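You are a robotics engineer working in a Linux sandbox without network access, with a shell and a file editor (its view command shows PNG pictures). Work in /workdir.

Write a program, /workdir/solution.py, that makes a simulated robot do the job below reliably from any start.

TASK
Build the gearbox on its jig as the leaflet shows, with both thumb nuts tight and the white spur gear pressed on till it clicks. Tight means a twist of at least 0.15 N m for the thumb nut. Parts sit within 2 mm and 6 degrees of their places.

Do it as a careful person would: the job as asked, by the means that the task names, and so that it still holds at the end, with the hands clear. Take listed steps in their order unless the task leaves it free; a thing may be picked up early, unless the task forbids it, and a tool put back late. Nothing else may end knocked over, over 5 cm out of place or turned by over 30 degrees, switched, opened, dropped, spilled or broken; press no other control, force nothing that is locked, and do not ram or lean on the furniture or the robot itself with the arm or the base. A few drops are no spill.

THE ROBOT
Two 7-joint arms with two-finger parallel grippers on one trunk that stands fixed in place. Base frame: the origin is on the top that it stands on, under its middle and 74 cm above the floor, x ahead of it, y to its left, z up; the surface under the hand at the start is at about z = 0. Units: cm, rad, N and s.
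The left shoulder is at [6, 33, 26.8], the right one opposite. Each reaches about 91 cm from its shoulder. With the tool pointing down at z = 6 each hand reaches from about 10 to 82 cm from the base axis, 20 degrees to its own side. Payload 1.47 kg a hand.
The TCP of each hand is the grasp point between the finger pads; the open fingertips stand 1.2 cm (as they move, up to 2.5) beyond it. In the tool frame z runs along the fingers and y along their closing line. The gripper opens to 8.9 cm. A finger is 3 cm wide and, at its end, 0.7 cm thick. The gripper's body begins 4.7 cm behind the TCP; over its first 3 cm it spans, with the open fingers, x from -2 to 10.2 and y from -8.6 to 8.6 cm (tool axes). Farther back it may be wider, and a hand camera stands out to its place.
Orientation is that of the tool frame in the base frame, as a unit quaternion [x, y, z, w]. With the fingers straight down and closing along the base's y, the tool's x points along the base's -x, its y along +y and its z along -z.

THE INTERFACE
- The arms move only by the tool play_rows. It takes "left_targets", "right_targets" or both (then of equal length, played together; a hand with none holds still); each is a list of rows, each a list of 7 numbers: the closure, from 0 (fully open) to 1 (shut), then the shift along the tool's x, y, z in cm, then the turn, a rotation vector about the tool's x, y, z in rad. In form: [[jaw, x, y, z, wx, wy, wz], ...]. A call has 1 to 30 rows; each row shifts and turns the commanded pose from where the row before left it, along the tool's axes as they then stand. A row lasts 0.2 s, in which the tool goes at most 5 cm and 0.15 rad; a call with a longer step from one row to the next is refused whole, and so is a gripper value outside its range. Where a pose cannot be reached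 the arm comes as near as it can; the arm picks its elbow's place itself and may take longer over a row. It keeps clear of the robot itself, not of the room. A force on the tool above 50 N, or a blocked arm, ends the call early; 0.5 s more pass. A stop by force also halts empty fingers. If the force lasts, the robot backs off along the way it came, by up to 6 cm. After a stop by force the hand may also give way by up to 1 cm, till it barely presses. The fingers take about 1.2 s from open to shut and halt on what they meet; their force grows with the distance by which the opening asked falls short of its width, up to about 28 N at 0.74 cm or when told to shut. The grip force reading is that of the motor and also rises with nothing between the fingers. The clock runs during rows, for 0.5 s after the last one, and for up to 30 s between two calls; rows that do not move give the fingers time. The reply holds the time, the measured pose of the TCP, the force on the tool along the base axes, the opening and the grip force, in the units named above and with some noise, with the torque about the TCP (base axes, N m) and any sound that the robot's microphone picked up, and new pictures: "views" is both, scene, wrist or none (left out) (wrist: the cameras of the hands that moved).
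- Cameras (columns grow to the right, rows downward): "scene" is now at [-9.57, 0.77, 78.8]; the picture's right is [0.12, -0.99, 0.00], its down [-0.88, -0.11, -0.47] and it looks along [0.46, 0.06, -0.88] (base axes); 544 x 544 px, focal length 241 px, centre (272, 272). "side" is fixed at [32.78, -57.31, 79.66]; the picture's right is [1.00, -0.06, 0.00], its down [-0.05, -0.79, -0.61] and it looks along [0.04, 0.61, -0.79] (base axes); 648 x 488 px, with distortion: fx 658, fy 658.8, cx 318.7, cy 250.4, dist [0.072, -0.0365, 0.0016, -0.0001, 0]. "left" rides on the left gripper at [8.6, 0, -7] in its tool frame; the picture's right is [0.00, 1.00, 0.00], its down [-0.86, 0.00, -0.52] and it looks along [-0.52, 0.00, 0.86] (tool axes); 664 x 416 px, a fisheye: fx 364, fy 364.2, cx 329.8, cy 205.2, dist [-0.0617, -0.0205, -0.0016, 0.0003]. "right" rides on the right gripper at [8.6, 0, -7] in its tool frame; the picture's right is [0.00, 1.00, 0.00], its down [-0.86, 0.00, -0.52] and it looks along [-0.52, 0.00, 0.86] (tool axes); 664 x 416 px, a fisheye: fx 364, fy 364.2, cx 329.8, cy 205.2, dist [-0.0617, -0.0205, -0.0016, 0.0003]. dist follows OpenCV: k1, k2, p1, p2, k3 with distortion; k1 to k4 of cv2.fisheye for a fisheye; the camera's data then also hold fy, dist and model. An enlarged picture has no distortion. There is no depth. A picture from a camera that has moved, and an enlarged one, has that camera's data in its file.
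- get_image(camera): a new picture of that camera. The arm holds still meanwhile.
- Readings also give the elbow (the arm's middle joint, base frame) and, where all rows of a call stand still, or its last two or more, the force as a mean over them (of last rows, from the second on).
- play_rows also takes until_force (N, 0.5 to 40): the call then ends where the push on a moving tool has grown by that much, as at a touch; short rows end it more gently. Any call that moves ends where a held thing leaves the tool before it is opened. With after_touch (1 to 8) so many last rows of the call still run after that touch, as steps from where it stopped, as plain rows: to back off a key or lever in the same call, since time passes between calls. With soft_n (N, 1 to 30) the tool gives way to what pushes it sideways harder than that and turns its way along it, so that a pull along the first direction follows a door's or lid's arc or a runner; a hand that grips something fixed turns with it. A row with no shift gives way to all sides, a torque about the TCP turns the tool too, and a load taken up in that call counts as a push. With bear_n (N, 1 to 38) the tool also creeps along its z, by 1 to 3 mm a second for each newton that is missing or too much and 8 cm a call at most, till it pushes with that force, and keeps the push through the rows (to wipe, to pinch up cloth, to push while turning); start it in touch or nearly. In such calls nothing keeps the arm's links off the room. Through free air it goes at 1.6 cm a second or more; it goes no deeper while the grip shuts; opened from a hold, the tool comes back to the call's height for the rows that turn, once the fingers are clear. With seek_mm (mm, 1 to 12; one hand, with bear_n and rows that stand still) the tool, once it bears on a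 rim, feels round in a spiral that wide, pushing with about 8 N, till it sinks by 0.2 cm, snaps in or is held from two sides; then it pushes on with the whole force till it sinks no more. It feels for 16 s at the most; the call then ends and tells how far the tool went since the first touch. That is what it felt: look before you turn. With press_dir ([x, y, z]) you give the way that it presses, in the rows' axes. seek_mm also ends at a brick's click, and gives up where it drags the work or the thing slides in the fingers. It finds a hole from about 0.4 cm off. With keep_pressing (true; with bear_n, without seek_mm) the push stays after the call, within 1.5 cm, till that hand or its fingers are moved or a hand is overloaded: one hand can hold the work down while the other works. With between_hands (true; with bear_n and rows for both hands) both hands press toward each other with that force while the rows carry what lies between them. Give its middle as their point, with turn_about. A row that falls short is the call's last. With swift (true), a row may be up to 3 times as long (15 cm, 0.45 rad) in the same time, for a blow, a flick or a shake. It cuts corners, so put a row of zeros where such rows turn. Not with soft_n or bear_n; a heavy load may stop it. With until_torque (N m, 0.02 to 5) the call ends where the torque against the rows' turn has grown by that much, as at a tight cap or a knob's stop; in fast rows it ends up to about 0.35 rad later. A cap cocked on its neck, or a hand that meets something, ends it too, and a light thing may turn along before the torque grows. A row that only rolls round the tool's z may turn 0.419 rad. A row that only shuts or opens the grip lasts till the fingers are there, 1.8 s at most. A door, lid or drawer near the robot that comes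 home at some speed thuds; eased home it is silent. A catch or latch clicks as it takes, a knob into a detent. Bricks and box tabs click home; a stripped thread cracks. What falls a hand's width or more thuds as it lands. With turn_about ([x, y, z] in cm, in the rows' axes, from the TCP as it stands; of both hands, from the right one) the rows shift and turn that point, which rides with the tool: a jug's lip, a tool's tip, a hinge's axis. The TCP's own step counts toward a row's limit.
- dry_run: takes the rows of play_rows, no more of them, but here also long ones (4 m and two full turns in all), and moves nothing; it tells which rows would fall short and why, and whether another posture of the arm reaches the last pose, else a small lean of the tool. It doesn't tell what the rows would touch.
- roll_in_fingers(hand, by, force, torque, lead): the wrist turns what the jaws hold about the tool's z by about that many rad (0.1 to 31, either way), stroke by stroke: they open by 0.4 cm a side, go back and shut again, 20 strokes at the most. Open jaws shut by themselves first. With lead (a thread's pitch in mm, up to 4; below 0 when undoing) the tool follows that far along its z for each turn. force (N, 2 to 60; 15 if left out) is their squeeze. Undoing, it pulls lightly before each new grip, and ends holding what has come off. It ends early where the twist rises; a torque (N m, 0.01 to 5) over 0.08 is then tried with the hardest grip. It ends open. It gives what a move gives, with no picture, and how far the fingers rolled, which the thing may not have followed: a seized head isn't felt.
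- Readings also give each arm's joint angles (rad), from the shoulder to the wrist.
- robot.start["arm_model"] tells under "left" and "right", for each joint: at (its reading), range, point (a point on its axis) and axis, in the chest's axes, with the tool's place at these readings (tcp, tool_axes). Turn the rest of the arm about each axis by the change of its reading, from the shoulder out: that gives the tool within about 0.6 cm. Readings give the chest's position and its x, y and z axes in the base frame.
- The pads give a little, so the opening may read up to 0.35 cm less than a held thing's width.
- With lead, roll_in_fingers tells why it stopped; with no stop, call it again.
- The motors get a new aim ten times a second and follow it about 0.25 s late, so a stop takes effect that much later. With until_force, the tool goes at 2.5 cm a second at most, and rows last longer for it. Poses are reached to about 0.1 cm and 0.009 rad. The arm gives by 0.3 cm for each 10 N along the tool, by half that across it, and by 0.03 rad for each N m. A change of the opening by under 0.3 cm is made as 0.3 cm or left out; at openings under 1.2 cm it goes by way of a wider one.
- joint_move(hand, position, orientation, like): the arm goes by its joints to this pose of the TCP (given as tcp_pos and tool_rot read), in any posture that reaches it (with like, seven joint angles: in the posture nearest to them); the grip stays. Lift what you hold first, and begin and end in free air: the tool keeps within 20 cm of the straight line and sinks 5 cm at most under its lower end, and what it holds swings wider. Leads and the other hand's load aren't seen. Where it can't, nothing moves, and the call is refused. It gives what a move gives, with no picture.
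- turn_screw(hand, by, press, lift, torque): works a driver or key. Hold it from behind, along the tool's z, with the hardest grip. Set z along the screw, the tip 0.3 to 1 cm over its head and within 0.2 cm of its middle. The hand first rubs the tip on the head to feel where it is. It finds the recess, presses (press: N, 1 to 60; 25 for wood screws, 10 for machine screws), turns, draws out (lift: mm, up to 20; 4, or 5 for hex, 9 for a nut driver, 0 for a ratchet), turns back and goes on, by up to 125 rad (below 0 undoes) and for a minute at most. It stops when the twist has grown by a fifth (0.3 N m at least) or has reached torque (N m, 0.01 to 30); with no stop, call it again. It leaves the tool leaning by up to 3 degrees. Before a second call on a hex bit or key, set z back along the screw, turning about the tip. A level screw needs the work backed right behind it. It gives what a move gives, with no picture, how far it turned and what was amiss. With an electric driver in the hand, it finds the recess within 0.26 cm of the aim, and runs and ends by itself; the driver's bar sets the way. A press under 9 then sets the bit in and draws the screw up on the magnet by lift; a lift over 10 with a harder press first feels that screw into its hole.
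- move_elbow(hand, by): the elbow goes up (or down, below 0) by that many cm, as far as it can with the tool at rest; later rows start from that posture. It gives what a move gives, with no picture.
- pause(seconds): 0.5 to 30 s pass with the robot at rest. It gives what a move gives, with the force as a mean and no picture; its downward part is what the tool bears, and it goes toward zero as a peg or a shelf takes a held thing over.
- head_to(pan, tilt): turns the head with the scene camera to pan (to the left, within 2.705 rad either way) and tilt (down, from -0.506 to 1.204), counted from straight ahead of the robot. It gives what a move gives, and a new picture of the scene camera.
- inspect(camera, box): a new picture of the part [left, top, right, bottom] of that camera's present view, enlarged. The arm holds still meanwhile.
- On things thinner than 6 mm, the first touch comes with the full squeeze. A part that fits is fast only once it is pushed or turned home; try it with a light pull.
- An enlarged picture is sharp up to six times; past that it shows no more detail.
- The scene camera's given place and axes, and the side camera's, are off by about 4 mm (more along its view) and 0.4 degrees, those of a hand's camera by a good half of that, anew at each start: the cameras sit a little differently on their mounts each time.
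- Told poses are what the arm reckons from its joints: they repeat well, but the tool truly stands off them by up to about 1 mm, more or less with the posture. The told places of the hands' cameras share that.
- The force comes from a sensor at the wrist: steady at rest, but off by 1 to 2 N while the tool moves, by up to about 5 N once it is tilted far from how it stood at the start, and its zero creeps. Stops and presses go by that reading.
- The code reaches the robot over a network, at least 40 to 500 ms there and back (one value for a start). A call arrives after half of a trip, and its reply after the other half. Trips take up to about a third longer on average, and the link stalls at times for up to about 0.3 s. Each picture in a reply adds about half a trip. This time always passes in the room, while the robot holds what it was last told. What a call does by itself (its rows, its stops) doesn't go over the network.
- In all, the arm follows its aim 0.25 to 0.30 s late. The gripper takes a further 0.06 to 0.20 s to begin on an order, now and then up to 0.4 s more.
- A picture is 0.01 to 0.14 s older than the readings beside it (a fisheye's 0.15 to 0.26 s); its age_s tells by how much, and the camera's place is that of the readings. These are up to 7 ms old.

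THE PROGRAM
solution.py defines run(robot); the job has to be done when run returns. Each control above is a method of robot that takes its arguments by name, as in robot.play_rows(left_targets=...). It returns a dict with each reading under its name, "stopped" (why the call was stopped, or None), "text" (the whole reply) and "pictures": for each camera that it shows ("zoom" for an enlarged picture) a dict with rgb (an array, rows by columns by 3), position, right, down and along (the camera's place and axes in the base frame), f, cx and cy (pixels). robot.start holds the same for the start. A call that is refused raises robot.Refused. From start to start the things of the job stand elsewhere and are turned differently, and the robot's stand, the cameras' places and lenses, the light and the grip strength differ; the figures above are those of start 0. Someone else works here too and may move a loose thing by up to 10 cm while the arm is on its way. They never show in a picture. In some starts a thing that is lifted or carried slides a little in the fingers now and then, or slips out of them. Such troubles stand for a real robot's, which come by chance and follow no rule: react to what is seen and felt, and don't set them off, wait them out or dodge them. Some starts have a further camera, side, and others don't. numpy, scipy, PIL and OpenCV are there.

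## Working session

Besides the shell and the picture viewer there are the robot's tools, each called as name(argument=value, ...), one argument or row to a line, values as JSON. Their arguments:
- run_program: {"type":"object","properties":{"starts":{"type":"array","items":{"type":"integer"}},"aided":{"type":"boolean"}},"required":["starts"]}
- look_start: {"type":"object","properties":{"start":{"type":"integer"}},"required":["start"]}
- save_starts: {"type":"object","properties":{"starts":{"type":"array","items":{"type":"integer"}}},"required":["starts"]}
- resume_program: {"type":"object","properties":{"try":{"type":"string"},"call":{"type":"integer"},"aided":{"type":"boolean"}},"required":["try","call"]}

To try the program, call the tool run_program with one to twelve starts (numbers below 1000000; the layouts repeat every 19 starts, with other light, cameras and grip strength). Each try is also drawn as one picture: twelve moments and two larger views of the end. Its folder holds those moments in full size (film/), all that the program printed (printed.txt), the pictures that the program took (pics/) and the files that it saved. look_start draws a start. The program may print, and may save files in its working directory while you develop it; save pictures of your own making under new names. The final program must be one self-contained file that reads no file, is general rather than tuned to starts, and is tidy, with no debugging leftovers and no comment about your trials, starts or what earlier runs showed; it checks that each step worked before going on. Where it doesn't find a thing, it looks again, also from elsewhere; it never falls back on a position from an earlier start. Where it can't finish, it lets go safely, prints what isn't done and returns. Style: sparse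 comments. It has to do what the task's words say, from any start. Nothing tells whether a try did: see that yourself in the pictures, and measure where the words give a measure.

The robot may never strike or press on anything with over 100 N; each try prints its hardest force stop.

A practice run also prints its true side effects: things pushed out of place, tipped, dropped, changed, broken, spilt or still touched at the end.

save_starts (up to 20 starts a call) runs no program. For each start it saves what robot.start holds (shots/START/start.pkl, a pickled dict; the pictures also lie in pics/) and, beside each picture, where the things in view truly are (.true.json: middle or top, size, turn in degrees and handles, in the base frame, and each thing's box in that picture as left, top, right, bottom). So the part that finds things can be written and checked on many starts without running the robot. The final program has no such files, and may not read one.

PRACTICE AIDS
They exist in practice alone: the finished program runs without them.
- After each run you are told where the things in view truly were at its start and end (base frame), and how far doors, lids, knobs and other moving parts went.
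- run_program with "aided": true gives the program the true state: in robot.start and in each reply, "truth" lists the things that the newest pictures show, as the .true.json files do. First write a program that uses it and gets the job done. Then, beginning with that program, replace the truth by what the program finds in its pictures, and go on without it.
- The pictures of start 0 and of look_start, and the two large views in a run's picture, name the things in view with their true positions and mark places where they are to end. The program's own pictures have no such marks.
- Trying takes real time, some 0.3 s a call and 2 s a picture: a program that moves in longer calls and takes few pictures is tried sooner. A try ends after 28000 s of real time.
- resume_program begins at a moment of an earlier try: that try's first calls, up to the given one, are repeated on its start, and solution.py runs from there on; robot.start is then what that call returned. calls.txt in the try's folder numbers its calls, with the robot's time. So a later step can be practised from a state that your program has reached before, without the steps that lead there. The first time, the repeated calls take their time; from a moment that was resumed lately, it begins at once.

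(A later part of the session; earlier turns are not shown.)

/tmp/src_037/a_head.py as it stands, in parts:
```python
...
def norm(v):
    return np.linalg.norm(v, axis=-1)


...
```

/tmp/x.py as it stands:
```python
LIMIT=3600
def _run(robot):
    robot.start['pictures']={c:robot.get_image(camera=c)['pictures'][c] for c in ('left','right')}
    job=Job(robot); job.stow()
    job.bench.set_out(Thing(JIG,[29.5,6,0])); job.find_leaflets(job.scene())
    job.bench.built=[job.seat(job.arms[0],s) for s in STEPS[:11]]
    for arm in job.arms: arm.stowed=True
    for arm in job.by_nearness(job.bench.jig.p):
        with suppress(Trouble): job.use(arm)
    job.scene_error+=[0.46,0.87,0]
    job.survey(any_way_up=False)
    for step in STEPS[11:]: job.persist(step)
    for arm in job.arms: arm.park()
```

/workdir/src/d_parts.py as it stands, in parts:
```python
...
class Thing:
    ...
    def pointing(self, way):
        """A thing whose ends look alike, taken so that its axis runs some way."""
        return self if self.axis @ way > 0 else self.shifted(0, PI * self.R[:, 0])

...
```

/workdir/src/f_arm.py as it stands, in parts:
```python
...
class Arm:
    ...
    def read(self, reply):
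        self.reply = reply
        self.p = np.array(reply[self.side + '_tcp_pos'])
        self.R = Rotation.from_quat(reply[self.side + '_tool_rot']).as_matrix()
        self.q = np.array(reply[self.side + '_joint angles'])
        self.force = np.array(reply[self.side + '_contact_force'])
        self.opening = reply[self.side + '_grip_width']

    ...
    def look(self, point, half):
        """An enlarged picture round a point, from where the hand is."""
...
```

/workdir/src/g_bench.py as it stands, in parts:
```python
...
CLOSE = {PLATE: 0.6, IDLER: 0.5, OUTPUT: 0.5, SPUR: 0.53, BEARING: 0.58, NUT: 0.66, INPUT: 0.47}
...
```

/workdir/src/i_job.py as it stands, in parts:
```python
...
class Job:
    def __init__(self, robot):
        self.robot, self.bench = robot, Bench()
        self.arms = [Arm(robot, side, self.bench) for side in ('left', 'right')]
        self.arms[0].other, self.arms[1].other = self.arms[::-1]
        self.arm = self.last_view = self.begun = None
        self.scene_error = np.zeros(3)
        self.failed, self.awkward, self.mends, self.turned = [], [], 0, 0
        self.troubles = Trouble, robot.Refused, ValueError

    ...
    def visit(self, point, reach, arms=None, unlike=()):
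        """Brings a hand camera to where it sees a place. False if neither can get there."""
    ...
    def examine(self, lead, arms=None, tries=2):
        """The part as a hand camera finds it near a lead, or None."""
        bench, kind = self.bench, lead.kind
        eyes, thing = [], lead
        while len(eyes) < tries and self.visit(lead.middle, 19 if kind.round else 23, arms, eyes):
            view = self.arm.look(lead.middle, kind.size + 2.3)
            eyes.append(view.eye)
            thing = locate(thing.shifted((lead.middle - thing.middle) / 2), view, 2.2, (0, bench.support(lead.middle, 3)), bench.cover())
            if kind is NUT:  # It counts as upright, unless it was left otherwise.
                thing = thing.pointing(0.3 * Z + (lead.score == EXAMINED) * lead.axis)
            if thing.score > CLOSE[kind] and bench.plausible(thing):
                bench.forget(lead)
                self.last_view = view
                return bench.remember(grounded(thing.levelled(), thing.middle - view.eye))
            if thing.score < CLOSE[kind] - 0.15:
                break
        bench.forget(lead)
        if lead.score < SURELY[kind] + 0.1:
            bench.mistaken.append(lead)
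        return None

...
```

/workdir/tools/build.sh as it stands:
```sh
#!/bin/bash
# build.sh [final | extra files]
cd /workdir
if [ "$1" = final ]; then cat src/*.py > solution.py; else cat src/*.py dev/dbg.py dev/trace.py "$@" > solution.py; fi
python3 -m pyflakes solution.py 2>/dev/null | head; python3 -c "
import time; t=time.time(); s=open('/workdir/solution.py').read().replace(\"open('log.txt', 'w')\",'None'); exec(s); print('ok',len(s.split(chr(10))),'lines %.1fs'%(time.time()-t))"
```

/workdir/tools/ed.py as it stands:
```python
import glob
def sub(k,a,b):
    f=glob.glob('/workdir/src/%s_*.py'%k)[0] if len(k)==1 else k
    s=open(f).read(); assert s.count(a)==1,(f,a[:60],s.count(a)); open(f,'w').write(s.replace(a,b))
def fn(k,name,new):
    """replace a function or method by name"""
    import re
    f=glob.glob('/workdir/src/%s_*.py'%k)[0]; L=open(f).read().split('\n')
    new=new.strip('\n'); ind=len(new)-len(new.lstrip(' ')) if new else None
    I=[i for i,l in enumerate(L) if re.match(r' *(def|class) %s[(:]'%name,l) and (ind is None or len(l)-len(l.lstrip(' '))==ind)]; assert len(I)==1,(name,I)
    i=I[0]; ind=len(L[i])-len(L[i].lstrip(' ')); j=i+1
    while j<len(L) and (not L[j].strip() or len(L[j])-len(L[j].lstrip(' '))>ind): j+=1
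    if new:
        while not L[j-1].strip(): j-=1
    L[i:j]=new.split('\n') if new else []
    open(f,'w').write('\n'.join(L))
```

```bash
cd /workdir; python3 - <<'E'
exec(open('tools/ed.py').read())
sub('i',"""        bench, kind = self.bench, lead.kind
        eyes, thing = [], lead
        while len(eyes) < tries and self.visit(lead.middle, 19 if kind.round else 23, arms, eyes):
            view = self.arm.look(lead.middle, kind.size + 2.3)
            eyes.append(view.eye)
""","""        bench, kind, thing = self.bench, lead.kind, lead
        for _ in range(tries):
            eyes = [eye for place, eye in self.vain_looks if norm(place - lead.middle) < 3]
            if not self.visit(lead.middle, 19 if kind.round else 23, arms, eyes[-3:]):
                break
            view = self.arm.look(lead.middle, kind.size + 2.3)
""")
sub('i',"""            if thing.score < CLOSE[kind] - 0.15:
                break
""","""            self.vain_looks.append((lead.middle, view.eye))
            if thing.score < CLOSE[kind] - 0.15:
                break
""")
sub('i',"self.failed, self.awkward, self.mends, self.turned = [], [], 0, 0","self.failed, self.awkward, self.vain_looks, self.mends, self.turned = [], [], [], 0, 0")
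E
sed -i 's/LIMIT=3600/LIMIT=1900/' /tmp/x.py; tools/build.sh /tmp/x.py
```

```text
ok 2196 lines 0.7s
!! ok 2196 lines 0.7s
```

resume_program(
  try="039_start101",
  call=351,
  aided=true,
)

```text
start 101: the program ran to its end; ended at 1415 s after 169 calls; force stops 0; side effects: none; picture: runs/042_start101/film.png
truly, at the start (base frame, cm): gearbox bearing middle [13.0, 19.4, 1.7], turned -95.0 degrees; gearbox bearing middle [17.7, 19.0, 1.7], turned -95.0 degrees; gearbox bearing middle [22.5, 18.6, 1.7], turned -95.0 degrees; gearbox bearing middle [12.6, 14.6, 1.7], turned -95.0 degrees; gearbox bearing middle [17.4, 14.2, 1.7], turned -95.0 degrees; gearbox bearing middle [22.1, 13.8, 1.7], turned -95.0 degrees; output gear middle [45.9, -3.7, 2.1], turned 70.0 degrees; idler gear middle [45.9, 15.9, 2.1], turned 80.0 degrees; input gear middle [37.8, -3.8, 2.6], turned 66.0 degrees; top plate middle [36.6, 8.2, 0.5], turned -97.0 degrees; thumb nut middle [23.4, -6.4, 0.6], turned 76.0 degrees; thumb nut middle [15.0, -14.3, 0.6], turned -136.0 degrees; spur gear middle [29.0, -22.8, 2.0], turned 12.0 degrees; gear block middle [29.9, -19.1, 0.6], turned -96.0 degrees; sand board middle [29.0, -31.1, 1.7], turned 0.0 degrees; gearbox leaflet middle [61.1, 4.9, 13.3], turned -90.0 degrees
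truly, at the end (base frame, cm): gearbox bearing middle [29.4, 9.7, 6.2], turned -96.0 degrees; gearbox bearing middle [29.5, 2.4, 6.2], turned -122.0 degrees; gearbox bearing middle [29.5, 6.0, 6.2], turned -123.0 degrees; output gear middle [29.5, 2.4, 4.6], turned 87.0 degrees; idler gear middle [29.5, 6.0, 4.6], turned 72.0 degrees; input gear middle [29.5, 9.7, 5.1], turned 86.0 degrees; top plate middle [29.5, 6.1, 5.9], turned -90.0 degrees; thumb nut middle [29.5, 13.6, 6.9], turned 51.0 degrees; thumb nut middle [29.5, -1.6, 6.9], turned -119.0 degrees; spur gear middle [29.5, 9.7, 7.4], turned 29.0 degrees
left thumb nut: the thumb nut had to be set down
left thumb nut: the thumb nut had to be set down
spur gear: the spur gear slipped out
```

```bash
cd /workdir; W=200 tools/lg 042_start101 | cut -c1-200 | grep -v "jm r\|jm l" | grep -v "^ \[" | head -110
```

```text
 pic18 use: left [29.48 6.02 0.] [0.12 -0.02 0.24] mount [0.1 -0.16 -0. 0.13 0.01 0.07][0.62 0.63 0.59 0.5]
 pic30 use: right [29.54 6.09 0.] [0.26 -0.06 -0.04] mount [-0.22 0.02 0.13 0.14 -0.08 -0.][0.48 0.61 0.53 0.5]
> survey
 pic35 pic36 pic37 pic38 pic39 pic40 pic41 pic42 pic43 pic44 absorb: gear [30,-19,0.6:1.47 42,-33,0.6:1.16] beari[17,16,0.6:1.47 31,-17,0.6:1.11] top p[] idler[] outpu[] spur [29,-23,2.2:1.09 22,-29,1
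 survey: err [0.46 0.87 0.]
> MOUNT left thumb nut
> take thumb[17.85 -11.15 0.6] t0 s1.35
 plan_grasp: right 1.78 hold 0 open 3.4 direct 1 pitch 0.00 tilt 0.00
 plan_grasp: left 1.41 hold 0 open 3.4 direct 1 pitch 0.00 tilt 0.00
 pic47 locate: thumb[17.49 -11.11 0.54] t1 s0.85 TRUE d[-0.01 -0.01 -0.06] t180
 plan_grasp: left 0.62 hold 0 open 3.4 direct 1 pitch 0.00 tilt 0.00
 pic50 sharpen: thumb[17.47 -11.09 0.5] t0 s0.73 TRUE d[-0.03 0.01 -0.1] t180
> close [17.49 -11.07 2.78]
> insert thumb nut
 pic55 check_hold: in tool [-0.01 -0. 2.77] axis [-0.01 -0. -1.] s0.86 TRUE d[-0.03 0.06 -0.04] t180
 pic59 check_hold: in tool [-0.01 -0.01 2.78] axis [-0. 0. -1.] s0.84 TRUE d[-0.08 0.01 -0.03] t179
 assembly: d [-0. 0.04 0.] yaw 0.0008
 line_up: goal [29.46 13.66 9.09]
 insert: False
> put_down
 pic65 check_hold: in tool [-0.01 -0. 1.57] axis [0.01 -0. 1.] s0.85 TRUE d[-0.06 -0.02 -0.05] t180
!! left thumb nut: the thumb nut had to be set down
> recover
> MOUNT left thumb nut
> take thumb[33.47 23.95 2.23] t112 s2.00
 plan_grasp: left 4.08 hold 0 open 3.4 direct 1 pitch 0.80 tilt 1.18
 plan_grasp: right 7.70 hold 0 open 3.4 direct 0 pitch 1.60 tilt 0.35
 pic77 locate: thumb[34.55 22.22 0.5] t0 s0.89 TRUE d[-0.05 0.02 -0.1] t0
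 plan_grasp: left 12.60 hold 1 open 3.4 direct 0 pitch 2.50 tilt 0.64
 plan_grasp: right 13.23 hold 1 open 3.4 direct 0 pitch 2.50 tilt 0.65
 pic81 sharpen: thumb[34.52 22.27 0.56] t179 s0.83 TRUE d[-0.08 0.07 -0.04] t0
> close [34.84 22.96 3.09]
> insert thumb nut
 pic86 check_hold: in tool [0.46 -0.03 2.02] axis [0.47 0.01 0.88] s0.54 TRUE d[-0.09 -0.06 0.1] t0
 insert: False
> put_down
 pic87 check_hold: in tool [0.46 -0.01 2.01] axis [0.48 0.02 0.88] s0.50 TRUE d[-0.07 -0.06 0.1] t0
!! left thumb nut: the thumb nut had to be set down
> recover
> MOUNT left thumb nut
> take thumb[33.6 24.02 2.2] t89 s2.00
 plan_grasp: left 4.14 hold 0 open 3.4 direct 1 pitch 0.80 tilt 0.88
 plan_grasp: right 6.64 hold 0 open 3.4 direct 0 pitch 1.05 tilt 0.51
 pic100 locate: thumb[32.78 24.82 0.54] t0 s0.81 TRUE d[-0.02 0.02 -0.06] t0
 plan_grasp: left 0.82 hold 0 open 3.4 direct 1 pitch 0.00 tilt 0.00
 pic103 sharpen: thumb[32.76 24.82 0.6] t1 s0.73 TRUE d[-0.04 0.02 -0.] t0
> close [32.76 24.82 2.82]
> insert thumb nut
 pic108 check_hold: in tool [-0.04 -0.01 2.88] axis [-0.01 0. -1.] s0.87 TRUE d[-0.02 -0.05 -0.05] t0
 pic111 check_hold: in tool [-0.05 -0.01 3.] axis [-0. -0. -1.] s0.84 TRUE d[-0.02 -0.05 0.01] t0
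 assembly: d [-0.05 0.05 -0.] yaw 0.0016
 line_up: goal [29.46 13.68 9.31]
 insert: True
 pic119 assembly: d [0.02 0.05 -0.] yaw 0.0030
 tighten: True
 mount: DONE
> MOUNT spur gear
> take spur [29.41 -22.61 2.16] t4 s1.09
 plan_grasp: left 1.21 hold 0 open 3.1 direct 1 pitch 0.00 tilt 0.07
 plan_grasp: right 1.64 hold 0 open 3.1 direct 1 pitch 0.00 tilt 0.07
 pic127 locate: spur [29.06 -22.84 2.08] t0 s0.63 TRUE d[0.06 -0.04 0.08] t0
 plan_grasp: left 0.58 hold 0 open 3.1 direct 1 pitch 0.00 tilt 0.00
 pic130 sharpen: spur [28.99 -22.84 2.09] t1 s0.56 TRUE d[-0.01 -0.04 0.09] t0
> close [28.99 -22.84 4.56]
> insert spur gear
 pic135 check_hold: in tool [-0.01 0. 3.31] axis [0. -0. -1.] s0.00 TRUE d[-0.06 -0.06 0.07] t0
!! spur gear: the spur gear slipped out
> recover
> search_near spur [33.01 -7.34 11.77] t2 s0.00
> glance [33.01 -7.34 0.]
 pic141 absorb: gear [30,-19,0.6:1.36 42,-33,0.6:1.16] beari[17,16,0.6:1.47 30,-17,0.6:1.09] top p[] idler[] outpu[] spur [33,-10,0.8:1.10 22,-29,1.8:0.63] beari[] thumb[] input[] unseen 207
> make_good
> in_place spur gear
 pic144 assembly: d [-0.02 -0.01 0.01] yaw 0.0032
 height_on_seat: inf spur [29.56 9.78 8.38] t6 s0.06 TRUE d[-3.84 19.48 7.58] t0
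 make_good: False
> MOUNT spur gear
> take spur [33.26 -9.76 0.8] t0 s1.10
 plan_grasp: left 0.90 hold 0 open 3.1 direct 1 pitch 0.00 tilt 0.00
 plan_grasp: right 1.24 hold 0 open 3.1 direct 1 pitch 0.00 tilt 0.00
 pic146 locate: spur [33.39 -9.65 0.77] t0 s0.70 TRUE d[-0.01 0.05 -0.03] t0
 plan_grasp: left 0.57 hold 0 open 3.1 direct 1 pitch 0.00 tilt 0.00
 pic149 sharpen: spur [33.32 -9.68 0.79] t1 s0.72 TRUE d[-0.08 0.02 -0.01] t0
> close [33.32 -9.69 3.26]
> insert spur gear
 pic154 check_hold: in tool [-0.02 0.01 3.33] axis [-0.02 -0.01 -1.] s0.50 TRUE d[-0.04 -0.03 -0.11] t0
 pic158 check_hold: in tool [-0.04 0.05 3.31] axis [0. -0.03 -1.] s0.46 TRUE d[-0.06 -0. 0.02] t1
 assembly: d [-0.03 0.03 0.01] yaw 0.0006
 line_up: goal [29.43 9.57 9.92]
 insert: True
 press_spur: True
> in_place spur gear
 pic167 assembly: d [-0.02 0.04 -0.] yaw -0.0002
 height_on_seat: 0.01 spur [29.45 9.68 7.4] t0 s0.70 TRUE d[-0.05 -0.02 -0.] t0
 mount: DONE
real 807
```

```bash
cd /workdir; python3 - <<'E'
exec(open('tools/ed.py').read())
sub('i',"thing.pointing(0.3 * Z + (lead","thing.pointing(0.6 * Z + (lead")
E
cat src/a_head.py src/f_arm.py
```

```text
"""Builds the gearbox on its jig. Lengths are in cm, angles in rad."""
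from contextlib import suppress

import cv2
import numpy as np
from scipy import ndimage
from scipy.spatial.transform import Rotation

PI = np.pi
X, Y, Z = np.eye(3)


class Trouble(Exception):
    """A step did not work out."""


def unit(v):
    return v / np.maximum(np.linalg.norm(v, axis=-1, keepdims=True), 1e-9)


def norm(v):
    return np.linalg.norm(v, axis=-1)


def dot(a, b):
    return (a * b).sum(-1)


def wrap(a, period=2 * PI):
    return (a + period / 2) % period - period / 2


def rot(v):
    v = np.asarray(v, float)
    return Rotation.from_rotvec(v.reshape(-1, 3)).as_matrix().reshape(v.shape + (3,))


def rotvec(R):
    return Rotation.from_matrix(R).as_rotvec()


def heading(a):
    return np.stack([np.cos(a), np.sin(a), 0 * a], -1)


def frame(z, x):
    """Axes with the given z, and x as near the given one as can be."""
    z, x = np.broadcast_arrays(unit(z), x)
    y = unit(np.cross(z, x))
    return np.stack([np.cross(y, z), y, z], -1)


def facing(a):
    """Tool pointing down, with its camera side toward the azimuth a."""
    return frame(-Z, heading(a))


def tilt_of(axis):
    return float(np.arccos(np.clip(axis[2], -1, 1)))


def chain(a, b, n, r):
    """Balls (x, y, z, radius) in a row."""
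    return np.c_[np.linspace(a, b, n), np.full(n, r)]


# ---------------------------------------------------------------- moving an arm

FULL_OPENING = 8.88
CAMERA_PLACE = np.array([8.58, 0, -7.0])
CAMERA_AXES = frame(np.array([-0.517, 0, 0.856]), Y)
TRAVEL_HEIGHT = 6.8
JOINT_WEIGHT = np.array([1, 1.2, 0.7, 0.8, 0.5, 0.5, 0.25])


class NoWay(Trouble):
    """An arm cannot get into a posture."""


class Lost(Trouble):
    """The held part has left the fingers."""

    def __init__(self, thing):
        super().__init__('the %s slipped out' % thing.kind.name)
        self.thing = thing


def centred(held, height):
    """A part in the tool frame, once the fingers have closed on it at some height on its axis."""
    R = frame(held.axis * [1, 0, 1], held.R[:, 0] if held.kind.round else held.R[:, 0] * Y)
    return Thing(held.kind, (held.p + height * held.axis) * [1, 0, 1] - height * R[:, 2], R)


class Arm:
    def __init__(self, robot, side, world):
        self.robot, self.side, self.world = robot, side, world
        self.kin = Kinematics(robot.start['arm_model'][side], np.array(robot.start['chest position']))
        self.lens = robot.start['pictures'][side]
        self.mount = np.zeros(6)
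        self.jig = self.held = self.taken = self.hold = None
        self.stowed = False
        self.refused, self.trail = [], []
        self.random = np.random.default_rng(1)
        self.read(robot.start)
        self.jaw = float(np.clip(1 - self.opening / FULL_OPENING, 0, 1))
        self.resync()
        self.parked = np.array([0, -0.9, 0, 1.45, 0, 2.0, 0])
        owner = np.r_[self.kin.owner, [7] * len(hand_balls(0))]
        self.pairs = np.nonzero((owner[:, None] + 3 <= owner) & (owner > 4))

    def read(self, reply):
        self.reply = reply
        self.p = np.array(reply[self.side + '_tcp_pos'])
        self.R = Rotation.from_quat(reply[self.side + '_tool_rot']).as_matrix()
        self.q = np.array(reply[self.side + '_joint angles'])
        self.force = np.array(reply[self.side + '_contact_force'])
        self.opening = reply[self.side + '_grip_width']

    def resync(self):
        self.aim, self.aim_R = self.p.copy(), self.R.copy()

    def hand(self, opening=None):
        balls = hand_balls(self.opening if opening is None else opening)
        return balls if self.held is None else np.r_[balls, self.held.balls()]

    def balls(self):
        return self.kin.body(self.q, self.hand())

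    def kept_clear(self):
        """The balls that the other arm must avoid. Only one arm works at a time; the other one is parked first."""
        return self.kin.body(self.parked if self.stowed else self.q, hand_balls(FULL_OPENING))

    def clearance(self, Q, hand, solids, hand_too=True):
        """How much room each posture has to spare. In free air the hand needs more than at work."""
        C, r = self.kin.body(Q, hand)
        links, base = len(self.kin.owner), int((self.kin.owner < 2).sum())
        end = len(r) if hand_too else links
        margin = np.where(np.arange(len(r)) < links, 1.3, np.maximum(1.0, 0.3 * r))
        room = (distance(C[:, base:end], solids) - (r + margin)[base:end]).min(1)
        if hand_too:
            room = np.minimum(room, (C[:, links:, 2] - r[links:]).min(1) - TRAVEL_HEIGHT)
        i, j = self.pairs
        room = np.minimum(room, (norm(C[:, i] - C[:, j]) - r[i] - r[j]).min(1) - 1.1)
        other, ro = self.other.kept_clear()
        other, ro = other[ro > 1.4], ro[ro > 1.4]
        apart = np.sqrt(np.maximum(dot(C, C)[:, base:, None] + dot(other, other) - 2 * C[:, base:] @ other.T, 0))
        return np.minimum(room, (apart - ro - r[base:, None]).min((1, 2)) - (1.8 if hand_too else 1.0))

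    def posture(self, p, R, hand, solids, then=(), start=None):
        """The cost and the best posture at a pose in free air, from which the poses in `then` can be reached too."""
        start = self.q if start is None else start
        near, arrives = self.kin.follow(start[None], p, R)
        Q = np.r_[near[arrives & (near[:, 5] > 0.15)], self.kin.postures(p, R)]
        cost = (0.5 * norm((Q - start) * JOINT_WEIGHT) + 0.2 * Q[:, 2] ** 2 + 0.12 * Q[:, 4] ** 2
                + 3 * np.maximum(0.35 - self.kin.room(Q), 0) + 3 * np.maximum(0.35 - Q[:, 5], 0))
        for q in self.refused:
            cost += 6 * np.exp(-norm(Q - q) ** 2 / 0.3)
        order = np.argsort(cost)
        for some in (order[:12:2], order[12::3]):
            if not len(some):
                continue
            room, low = self.clearance(Q[some], hand, solids), Q[some]
            for pose in then:
                low, arrives = self.kin.follow(low, *pose)
                room = np.minimum(room, np.where(arrives, self.clearance(low, hand, solids, False), -9))
            total = np.where(room > 0, cost[some] + 0.25 * np.maximum(2 - room, 0), np.inf)
            if np.isfinite(total.min()):
                return total.min(), Q[some][total.argmin()]
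        return np.inf, None

    def route(self, goal, direct=True):
        """Postures between which the joints can go straight, ending at the goal; none if no way is found."""
        hand, solids = self.hand(), self.world.solids()
        least = min(0, *self.clearance(np.array([self.q, goal]), hand, solids)) - 0.1

        def free(a, b):
            n = int(norm((a - b) * JOINT_WEIGHT) / 0.035) + 3
            return all(self.clearance(Q, hand, solids).min() >= least for Q in (np.linspace(a, b, 6), np.linspace(a, b, n)))

        if direct and free(self.q, goal):
            return [goal]
        ends = []
        for q in (self.q, goal):
            p, R = self.kin.pose(q)
            raised = [self.kin.follow(q[None], p + up * Z, R) for up in (3, 8, 16, 26)]
            ends.append([[q]] + [[q, r[0]] for r, arrives in raised if arrives[0] and free(q, r[0])])
        ends[0] += [[self.q] + self.trail[:k] for k in range(1, len(self.trail) + 1)]
        for n in range(400):
            for tree in ends:
                branch = tree[self.random.integers(len(tree))]
                toward = self.parked if n % 3 == 0 else (self.q + goal) / 2
                q = branch[-1] + self.random.random() * (toward - branch[-1]) + self.random.normal(0, 0.1 + n / 500, 7)
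                if n and self.kin.room(q) > 0.1 and free(branch[-1], q):
                    tree.append(branch + [q])
            pairs = [(a, b) for a in ends[0] for b in ends[1] if n == 0 or a is ends[0][-1] or b is ends[1][-1]]
            paths = [a + b[::-1] for a, b in pairs if len(a + b) > 2]
            paths.sort(key=lambda path: norm(np.diff(path, axis=0) * JOINT_WEIGHT).sum())
            for path in paths[:25 if n == 0 else 2]:
                if all(free(a, b) for a, b in zip(path, path[1:])):
                    return path[1:]
        return []

    def hop(self, goal, splits=4):
        """Goes straight by the joints, in shorter moves where a long one won't do. False if the arm does not get there."""
        p, R = self.kin.pose(goal)
        way = self.kin.pose(np.linspace(self.q, goal, 9))[0]
        if (norm(way - np.linspace(way[0], way[-1], 9)).max() < 10 and way[:, 2].min() > min(way[0, 2], p[2]) - 3
                and self.q[1] - goal[1] < 0.35):
            with suppress(self.robot.Refused):
                reply = self.robot.joint_move(hand=self.side, position=p.tolist(), like=goal.tolist(),
                                              orientation=Rotation.from_matrix(R).as_quat().tolist())
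                self.aim, self.aim_R, self.trail = p, R, [self.q] + self.trail[:4]
                self.after(reply)
                if reply['stopped']:
                    raise Trouble('the %s arm was stopped: %s' % (self.side, reply['stopped']))
                return np.abs(self.q - goal).max() < 0.5
        return splits > 0 and self.hop((self.q + goal) / 2, splits - 1) and self.hop(goal, splits - 1)

    def travel(self, goal):
        for direct in (True, False, False):
            path = self.route(goal, direct)
            if not path:
                break
            if all(self.hop(q) for q in path):
                return
        self.refused.append(goal)
        raise NoWay('no free way for the %s arm' % self.side)

    def park(self):
        if norm(self.q - self.parked) > 0.2:
            self.travel(self.parked)

    def after(self, reply):
        self.read(reply)
        if reply['stopped'] or 'out of reach' in reply['text']:
            self.aim = self.p.copy()
            if 'lies on the row' not in reply['text']:
                self.resync()
        if self.held is not None and self.jaw == 1:
            if reply['stopped']:
                self.read(self.robot.pause(seconds=0.6))
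            if self.opening < 2 * HOLDS[self.held.kind][self.hold][0] - 0.55:
                raise Lost(self.held.carried(self.p, self.R))

    def rows_to(self, stages, R):
        """Rows that go straight from place to place, each stage at its own pace, and turn to R in the first."""
        rows, at, axes = [], self.aim, self.aim_R
        for p, step in stages:
            turn = rotvec(axes.T @ R)
            n = int(max(norm(p - at) / step, norm(turn) / 0.1)) + 1
            rows += [[self.jaw, *((p - at) @ axes @ rot(turn * k / n) / n).tolist(), *(turn / n).tolist()] for k in range(n)]
            at, axes = p, R
        return rows

    def play(self, rows, **options):
        for first in range(0, len(rows), 30):
            reply = self.robot.play_rows(**{self.side + '_targets': rows[first:first + 30]}, **options)
            for row in rows[first:first + 30]:
                self.aim, self.aim_R = self.aim + self.aim_R @ row[1:4], self.aim_R @ rot(row[4:])
            self.after(reply)
            if reply['stopped']:
                break
        return reply

    def line(self, p, R=None, step=3.0, **options):
        return self.play(self.rows_to([(p, step)], self.aim_R if R is None else R), **options)

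    def rise(self, least=0.0):
        self.line(above(self, self.hand(), self.aim, self.aim_R, least), step=1.5)

    def grip(self, opening):
        jaw = float(np.clip(1 - opening / FULL_OPENING, 0, 1))
        if jaw != self.jaw:
            self.jaw = jaw
            self.play(self.still(1))

    def release(self):
        self.held = None
        self.grip(self.opening + 1.0)

    def bear(self, force):
        """Pushes down for a while, giving way sideways, and eases off again."""
        reply = self.push(force, self.still(12), soft_n=2)
        self.push(1.5, self.still(6), soft_n=2)
        return reply

    def still(self, n):
        return [[self.jaw, 0, 0, 0, 0, 0, 0]] * n

    def push(self, force, rows, **options):
        reply = self.play(rows, bear_n=force, press_dir=(-Z @ self.aim_R).tolist(), **options)
        self.resync()
        return reply

    def jiggle(self, held, angle):
        """Twists a held part to and fro about its axis under a light push."""
        rows = [[self.jaw, 0, 0, 0, *(s * angle / 3 * held.axis).tolist()] for s in [0] * 3 + [1] * 3 + [-1] * 6 + [1] * 3 + [0] * 3]
        self.push(4, rows, soft_n=2, turn_about=held.middle.tolist())

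    def roll(self, angle, torque, lead):
        reply = self.robot.roll_in_fingers(hand=self.side, by=angle, force=15, torque=torque, lead=lead)
        self.read(reply)
        self.resync()
        self.jaw = 1 - self.opening / FULL_OPENING
        return reply

    def camera(self, p, R):
        return p + R @ (CAMERA_PLACE + self.mount[:3]), R @ rot(self.mount[3:]) @ CAMERA_AXES

    def look(self, point, half):
        """An enlarged picture round a point, from where the hand is."""
        eye, axes = self.camera(self.p, self.R)
        v = (point - eye) @ axes + 1e-6
        ring = unit(v) + np.tan(np.arcsin(min(half / norm(v), 0.8))) * heading(np.arange(8) * PI / 4) @ frame(v, X).T
        angle = np.arctan2(norm(ring[:, :2]), ring[:, 2])
        angle *= 1 + sum(k * angle ** (2 * i + 2) for i, k in enumerate(self.lens['dist']))
        uv = self.lens['f'] * angle[:, None] * unit(ring[:, :2]) + [self.lens['cx'], self.lens['cy']]
        size = np.array(self.lens['rgb'].shape[1::-1])
        box = np.r_[np.clip(uv.min(0), 0, size - 60), np.clip(uv.max(0), 60, size)]
        picture = self.robot.inspect(camera=self.side, box=[int(b) for b in box])['pictures']['zoom']
        view = View(picture, self)
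        (own, radii), (other, other_radii) = self.balls(), self.other.balls()
        keep = (norm(own - view.eye) > 6) & ((radii > 4.5) | (radii < 1.6)) & (np.arange(len(radii)) < len(self.kin.owner) + len(hand_balls(0)))
        view.blockers = np.r_[own[keep], other], np.r_[radii[keep], other_radii]
        return view

    def choose(self, options, hand, start=None, enough=5):
        """The cheapest of the options (cost, p, R, later poses), as (cost, posture, option)."""
        solids, best = self.world.solids(), (np.inf, None, None)
        now = self.R if start is None else self.kin.pose(start)[1]
        margin = hand[:, 3] + np.maximum(1.0, 0.3 * hand[:, 3])
        for option in sorted(options, key=lambda o: o[0] + 0.1 * norm(o[2][:, 0] - now[:, 0])):
            extra, p, R, then = option[:4]
            if enough <= 0 or extra > best[0]:
                break
            if (distance(hand[:, :3] @ R.T + p, solids) < margin).any():
                continue
            cost, q = self.posture(p, R, hand, solids, then, start)
            enough -= q is not None
            if cost + extra < best[0]:
                best = (cost + extra, q, option)
        return best

    def vantage(self, point, reach=19.0, unlike=()):
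        """A posture from which the camera sees a point, from another side than the places in `unlike`."""
        solids, options = self.world.solids(), []
        blockers = [np.concatenate(v) for v in zip(self.other.kept_clear(), (b[:8] for b in self.balls()))]
        for a in np.arange(24) * PI / 12:
            for lean, slant, far, cost in [(0, 0.55, 1, 0), (0, 0.35, 1.1, 0.15), (0, 0.8, 1.1, 0.3), (0.35, 0.8, 1.15, 0.6),
                                           (-0.4, 0.3, 1.3, 0.6), (0, 0.5, 1.45, 0.7), (0.6, 0.85, 1.5, 1.0), (-0.9, 0.25, 1.6, 1.2)]:
                eye = point + far * reach * (np.cos(slant) * Z + np.sin(slant) * heading(a))
                R = facing(a) @ rot(-lean * Y)
                cost += sum(3 * max(0, 0.55 - norm(unit(eye - point) - unit(e - point))) for e in unlike)
                sight = point + unit(eye - point) * 4 + np.array([[0, 0, 0], [1.5, 0, 0], [-1.5, 0, 0], [0, 1.5, 0], [0, -1.5, 0]])
                cost += 4 * (hidden(sight, eye, solids) | behind_balls(sight, eye, *blockers)).mean()
                options.append((cost, eye - R @ CAMERA_PLACE, R, ()))
        return self.choose(options, self.hand())
```

```bash
cd /workdir; echo "LIMIT=2800" > /tmp/y.py; tools/build.sh /tmp/y.py
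```

```text
ok 2184 lines 0.7s
!! ok 2184 lines 0.7s
```

run_program(
  starts=[1000,1002,1004,1010],
  aided=false,
)

```text
start 1000: the program ran to its end; ended at 1280 s after 441 calls; force stops 0; side effects: none; picture: runs/043_start1000/film.png
truly, at the start (base frame, cm): gearbox bearing middle [20.0, 24.6, 1.7], turned -117.0 degrees; gearbox bearing middle [24.3, 22.4, 1.7], turned -117.0 degrees; gearbox bearing middle [28.6, 20.3, 1.7], turned -117.0 degrees; gearbox bearing middle [17.9, 20.3, 1.7], turned -117.0 degrees; gearbox bearing middle [22.2, 18.1, 1.7], turned -117.0 degrees; gearbox bearing middle [26.5, 16.0, 1.7], turned -117.0 degrees; output gear middle [31.6, -22.2, 2.1], turned -147.0 degrees; idler gear middle [48.0, -32.6, 1.8], turned -87.0 degrees; input gear middle [17.0, -0.1, 2.6], turned -109.0 degrees; top plate middle [39.6, -7.2, 0.5], turned 82.0 degrees; thumb nut middle [47.0, -6.6, 0.6], turned -146.0 degrees; thumb nut middle [42.9, 9.5, 0.6], turned 102.0 degrees; spur gear middle [35.6, -8.9, 1.4], turned -149.0 degrees; gear block middle [38.9, -26.9, 0.6], turned -98.0 degrees; gearbox leaflet middle [59.8, -1.0, 13.3], turned -90.0 degrees; bearing board middle [23.3, 20.3, 0.8], turned -117.0 degrees
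truly, at the end (base frame, cm): gearbox bearing middle [29.5, -0.3, 6.2], turned -142.0 degrees; gearbox bearing middle [29.6, -4.0, 6.2], turned -105.0 degrees; gearbox bearing middle [29.5, -0.4, 2.8], turned 171.0 degrees; gearbox bearing middle [29.5, -7.6, 6.2], turned -142.0 degrees; gearbox bearing middle [29.5, -4.0, 2.8], turned -128.0 degrees; gearbox bearing middle [29.5, -7.6, 2.8], turned -143.0 degrees; output gear middle [29.5, -7.6, 4.6], turned 13.0 degrees; idler gear middle [29.6, -4.0, 4.6], turned -116.0 degrees; input gear middle [29.5, -0.3, 5.1], turned -104.0 degrees; top plate middle [29.6, -4.0, 5.9], turned 90.0 degrees; thumb nut middle [29.5, -11.6, 6.9], turned -155.0 degrees; thumb nut middle [29.5, 3.6, 6.9], turned 29.0 degrees; spur gear middle [29.5, -0.3, 7.4], turned 26.0 degrees
output gear: the output gear slipped out
output gear: the output gear slipped out
left thumb nut: the thumb nut slipped out

start 1002: the program ran to its end; ended at 1176 s after 403 calls; force stops 0; side effects: none; picture: runs/043_start1002/film.png
truly, at the start (base frame, cm): gearbox bearing middle [14.4, 20.1, 1.7], turned -98.0 degrees; gearbox bearing middle [19.1, 19.4, 1.7], turned -98.0 degrees; gearbox bearing middle [23.9, 18.7, 1.7], turned -98.0 degrees; gearbox bearing middle [13.7, 15.4, 1.7], turned -98.0 degrees; gearbox bearing middle [18.4, 14.7, 1.7], turned -98.0 degrees; gearbox bearing middle [23.2, 14.0, 1.7], turned -98.0 degrees; output gear middle [34.6, -2.6, 2.1], turned 175.0 degrees; idler gear middle [21.8, 3.3, 2.1], turned 75.0 degrees; input gear middle [9.2, -10.8, 2.6], turned -98.0 degrees; top plate middle [40.5, -4.0, 0.5], turned -87.0 degrees; thumb nut middle [33.2, 28.2, 0.6], turned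 -78.0 degrees; thumb nut middle [45.1, 8.9, 0.6], turned 59.0 degrees; spur gear middle [19.1, -33.0, 0.8], turned -112.0 degrees; gearbox leaflet middle [60.0, -10.8, 13.3], turned -93.0 degrees; gear block middle [31.3, -24.0, 0.6], turned -90.0 degrees; light bar middle [45.5, -45.0, 1.1], turned 0.0 degrees
truly, at the end (base frame, cm): gearbox bearing middle [29.5, -0.4, 6.2], turned -83.0 degrees; gearbox bearing middle [29.5, -4.0, 6.2], turned -112.0 degrees; gearbox bearing middle [29.5, -0.4, 2.8], turned -70.0 degrees; gearbox bearing middle [29.5, -7.6, 6.2], turned -120.0 degrees; gearbox bearing middle [29.5, -4.0, 2.8], turned -112.0 degrees; gearbox bearing middle [29.5, -7.6, 2.8], turned -114.0 degrees; output gear middle [29.5, -7.6, 4.6], turned 177.0 degrees; idler gear middle [29.5, -4.0, 4.6], turned 60.0 degrees; input gear middle [29.5, -0.4, 5.1], turned -125.0 degrees; top plate middle [29.6, -4.0, 5.9], turned -90.0 degrees; thumb nut middle [29.5, 3.6, 6.9], turned -121.0 degrees; thumb nut middle [29.5, -11.6, 6.9], turned 31.0 degrees; spur gear middle [29.5, -0.4, 7.4], turned -63.0 degrees
spur gear: the spur gear had to be set down

start 1004: the program ran to its end; ended at 1373 s after 471 calls; force stops 0; side effects: none; picture: runs/043_start1004/film.png
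truly, at the start (base frame, cm): gearbox bearing middle [4.3, 13.8, 1.7], turned -54.0 degrees; gearbox bearing middle [8.1, 16.6, 1.7], turned -54.0 degrees; gearbox bearing middle [12.0, 19.4, 1.7], turned -54.0 degrees; gearbox bearing middle [7.1, 9.9, 1.7], turned -54.0 degrees; gearbox bearing middle [11.0, 12.7, 1.7], turned -54.0 degrees; gearbox bearing middle [14.8, 15.5, 1.7], turned -54.0 degrees; output gear middle [6.3, -21.1, 2.1], turned 101.0 degrees; idler gear middle [29.7, -18.9, 2.1], turned -98.0 degrees; input gear middle [7.5, 4.1, 2.6], turned 70.0 degrees; top plate middle [31.4, 2.7, 0.5], turned -90.0 degrees; thumb nut middle [32.5, 24.7, 0.6], turned 35.0 degrees; thumb nut middle [35.7, -9.0, 0.6], turned -3.0 degrees; spur gear middle [29.9, -27.9, 0.8], turned 144.0 degrees; gearbox leaflet middle [50.1, -1.6, 13.3], turned -88.0 degrees; light bar middle [35.5, -40.0, 1.1], turned 0.0 degrees; clamp nut middle [30.0, -43.0, 0.6], turned -90.0 degrees
truly, at the end (base frame, cm): gearbox bearing middle [19.5, 1.0, 6.2], turned -67.0 degrees; gearbox bearing middle [19.5, -2.6, 6.2], turned -21.0 degrees; gearbox bearing middle [19.5, 4.6, 6.2], turned -23.0 degrees; gearbox bearing middle [19.5, 4.6, 2.8], turned 6.0 degrees; gearbox bearing middle [19.5, -2.6, 2.8], turned -22.0 degrees; gearbox bearing middle [19.5, 1.0, 2.8], turned -81.0 degrees; output gear middle [19.5, -2.6, 4.6], turned 129.0 degrees; idler gear middle [19.5, 1.0, 4.6], turned -77.0 degrees; input gear middle [19.5, 4.7, 5.1], turned 56.0 degrees; top plate middle [19.5, 1.0, 5.9], turned -90.0 degrees; thumb nut middle [19.5, 8.6, 6.9], turned 23.0 degrees; thumb nut middle [19.5, -6.6, 6.9], turned -32.0 degrees; spur gear middle [19.5, 4.7, 7.4], turned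 127.0 degrees
upper input bearing: the bearing had to be set down
upper input bearing: the bearing slipped out
upper input bearing: the bearing slipped out
right thumb nut: the grasp of the thumb nut failed
right thumb nut: the thumb nut slipped out
right thumb nut: the thumb nut had to be set down

start 1010: the program ran to its end; ended at 1490 s after 463 calls; force stops 0; side effects: none; picture: runs/043_start1010/film.png
truly, at the start (base frame, cm): gearbox bearing middle [14.7, 22.4, 1.7], turned -72.0 degrees; gearbox bearing middle [19.3, 23.9, 1.7], turned -72.0 degrees; gearbox bearing middle [23.8, 25.4, 1.7], turned -72.0 degrees; gearbox bearing middle [16.1, 17.9, 1.7], turned -72.0 degrees; gearbox bearing middle [20.7, 19.3, 1.7], turned -72.0 degrees; gearbox bearing middle [25.3, 20.8, 1.7], turned -72.0 degrees; output gear middle [13.6, -5.3, 2.1], turned -23.0 degrees; idler gear middle [24.6, -3.3, 2.1], turned -161.0 degrees; input gear middle [16.1, 4.5, 3.4], turned 6.0 degrees; top plate middle [33.3, -0.1, 0.5], turned -103.0 degrees; thumb nut middle [30.9, 30.0, 0.6], turned 0.0 degrees; thumb nut middle [32.6, 12.4, 0.6], turned -8.0 degrees; spur gear middle [12.0, -16.5, 2.0], turned 85.0 degrees; gearbox leaflet middle [51.7, -0.2, 13.3], turned -87.0 degrees; bearing board middle [20.0, 21.6, 0.8], turned -72.0 degrees; gear block middle [15.8, -19.1, 0.6], turned -106.0 degrees
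truly, at the end (base frame, cm): gearbox bearing middle [19.5, -2.6, 6.2], turned -9.0 degrees; gearbox bearing middle [19.5, 1.0, 6.2], turned -45.0 degrees; gearbox bearing middle [19.5, 4.6, 6.2], turned -97.0 degrees; gearbox bearing middle [19.5, -2.6, 2.8], turned -159.0 degrees; gearbox bearing middle [19.5, 1.0, 2.8], turned -99.0 degrees; gearbox bearing middle [19.5, 4.6, 2.8], turned -8.0 degrees; output gear middle [19.5, -2.6, 4.6], turned -31.0 degrees; idler gear middle [19.5, 1.0, 4.6], turned -155.0 degrees; input gear middle [19.5, 4.6, 5.1], turned -85.0 degrees; top plate middle [19.5, 1.1, 5.9], turned -90.0 degrees; thumb nut middle [19.5, 8.6, 6.9], turned -13.0 degrees; thumb nut middle [19.5, -6.6, 6.9], turned -7.0 degrees; spur gear middle [19.5, 4.6, 7.4], turned 62.0 degrees
input gear: no free way for the right arm
upper output bearing: the bearing had to be set down
spur gear: the spur gear is not in its place
```

```bash
cd /workdir; for s in 1000 1002 1004 1010; do echo == $s; grep -n 'tighten:\|press_spur:\|heard\|real ' runs/043_start$s/log.txt | sed -E 's/\[[-0-9. ]+\] f \[[-0-9. ]+\]//' | cut -c1-170; done; n=$(grep -n "MOUNT spur" runs/043_start1010/log.txt | head -1 | cut -d: -f1); W=170 tools/lg 043_start1010 $n 2000 | cut -c1-170 | grep -v "jm r\|jm l"
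```

```text
== 1000
626: tighten: True (209.8s)
701: tighten: True (246.2s)
735:   [432] t1269 play_ l  w 1.68 {'bear_n': 23, 'soft_n': 2} heard: snap
737: press_spur: True (23.3s)
750:real 1951
== 1002
517: tighten: True (248.1s)
565: tighten: True (265.3s)
654:   [394] t1162 play_ l  w 1.68 {'bear_n': 23, 'soft_n': 2} heard: snap
656: press_spur: True (17.9s)
669:real 1846
== 1004
710: tighten: True (249.2s)
754: tighten: True (242.7s)
792:   [464] t1362 play_ l  w 1.67 {'bear_n': 23, 'soft_n': 2} heard: snap
794: press_spur: True (22.1s)
805:real 2127
== 1010
625: tighten: True (232.5s)
674: tighten: True (208.0s)
722: press_spur: False (74.0s)
741:   [454] t1476 play_ r  w 2.35 {'bear_n': 23, 'soft_n': 2} heard: snap
743: press_spur: True (18.6s)
755:real 2207
> MOUNT spur gear
> take spur [12.04 -16.26 2.19] t5 s1.17
 plan_grasp: left 4.62 hold 0 open 3.1 direct 0 pitch 0.20 tilt 0.12
 plan_grasp: right 3.38 hold 0 open 3.1 direct 1 pitch 0.00 tilt 0.08
 pic418 locate: spur [12. -16.58 1.89] t0 s0.63
 plan_grasp: left 4.64 hold 0 open 3.1 direct 0 pitch 0.20 tilt 0.20
 plan_grasp: right 3.08 hold 0 open 3.1 direct 1 pitch 0.00 tilt 0.00
 [419] t1400 r [12.36 -14.91 11.43] f [1. 0.1 -0.5] w 3.09 
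 pic424 sharpen: spur [11.95 -16.45 1.97] t0 s0.64
> close [12.56 -15.93 4.44]
 [425] t1414 r [12.58 -15.9 4.44] f [0.9 -0.2 -0.3] w 3.09 {uf4.5}
 [426] t1415 r [12.58 -15.9 4.45] f [0.9 0. -0.2] w 1.68 
 [427] t1418 r [12.56 -15.98 7.49] f [1. 0. -0.8] w 1.68 {uf12}
 [428] t1420 r [12.52 -15.97 10.29] f [1.1 0. -0.9] w 1.68 
> insert spur gear
 pic429 check_hold: in tool [0.83 -0.02 3.25] axis [-0. 0.01 -1.] s0.58
 [431] t1425 r [20.24 4.83 12.2] f [0.9 -0.1 -0.6] w 1.68 {uf5}
 pic432 check_hold: in tool [0.64 0.02 3.26] axis [0.16 -0.01 -0.99] s0.41
 assembly: d [-0.01 0.05 -0.01] yaw -0.0021
 line_up: goal [20.57 4.95 9.7]
 [433] t1428 r [20.6 4.98 11.39] f [0.9 -0.1 -0.6] w 1.68 {uf5}
 [434] t1432 r [20.66 4.99 10.11] f [1.3 -0.2 -0.3] w 1.68 {uf3.5} STOP15
 [435] t1433 pause r [20.67 5.01 10.12] f [1.1 0. -0.7] w 1.68 {seconds: 0.6}
 [436] t1438 r [20.68 4.95 9.95] f [0.9 0.2 4.4] w 1.68 {bear_n: 4, soft_n: 2}
 insert: True
 [437] t1441 r [20.85 5.11 9.81] f [1. -0.9 23.3] w 1.68 {bear_n: 23, soft_n: 2}
 [438] t1443 r [20.71 4.94 9.85] f [2.6 2.1 1.9] w 1.68 {bear_n: 1.5, soft_n: 2}
 [439] t1446 r [20.95 5.16 9.78] f [1.5 -0.8 29.7] w 1.68 {bear_n: 29, soft_n: 2}
 [440] t1449 r [20.85 5.05 9.82] f [2.5 1.3 4.1] w 1.68 {bear_n: 1.5, soft_n: 2}
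 [441] t1452 r [20.99 5.13 9.74] f [1.4 -0.3 36.4] w 1.68 {bear_n: 36, soft_n: 2}
 [442] t1454 r [20.9 5.01 9.79] f [2.4 2.6 3.2] w 1.68 {bear_n: 1.5, soft_n: 2}
 press_spur: False
 [443] t1456 r [20.89 5. 9.8] f [1.3 -0.1 0.3] w 2.69 
 [444] t1458 r [20.78 4.87 11.12] f [0.9 0.1 -0.4] w 2.69 
 [445] t1460 r [20.86 4.92 15.3] f [1. 0. -0.5] w 2.69 
!! spur gear: the spur gear is not in its place
> recover
 [446] t1461 r [20.82 4.9 15.29] f [1. 0. -0.5] w 2.69 
> make_good
> in_place spur gear
 pic448 assembly: d [-0.02 0. 0.] yaw -0.0032
 height_on_seat: 0.08 spur [19.42 4.52 7.58] t1 s0.68
 [449] t1465 r [18.33 3.94 16.61] f [0.8 0.1 -0.5] w 2.29 
 [450] t1466 r [18.33 3.94 16.61] f [1. 0.1 -0.6] w 2.29 
 pic452 assembly: d [-0.03 0.04 -0.01] yaw -0.0026
 [453] t1472 r [19.43 4.64 9.85] f [0.8 -0.2 0.3] w 2.29 {uf4.5} STOP15
 [454] t1476 r [19.47 4.7 9.71] f [0.5 -1.8 23.2] w 2.35 {bear_n: 23, soft_n: 2} heard: snap
 [455] t1478 r [19.35 4.31 9.73] f [1. 1.5 2.] w 2.31 {bear_n: 1.5, soft_n: 2}
 press_spur: True
 [456] t1480 r [19.25 4.21 11.11] f [0.9 -0.1 -0.8] w 2.29 
 [457] t1481 r [19.22 4.19 15.35] f [1. 0. -0.9] w 2.29 
> in_place spur gear
 pic458 assembly: d [-0.05 0.01 -0.01] yaw -0.0027
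 height_on_seat: -0.05 spur [19.44 4.57 7.33] t0 s0.69
 make_good: True
real 2207
```

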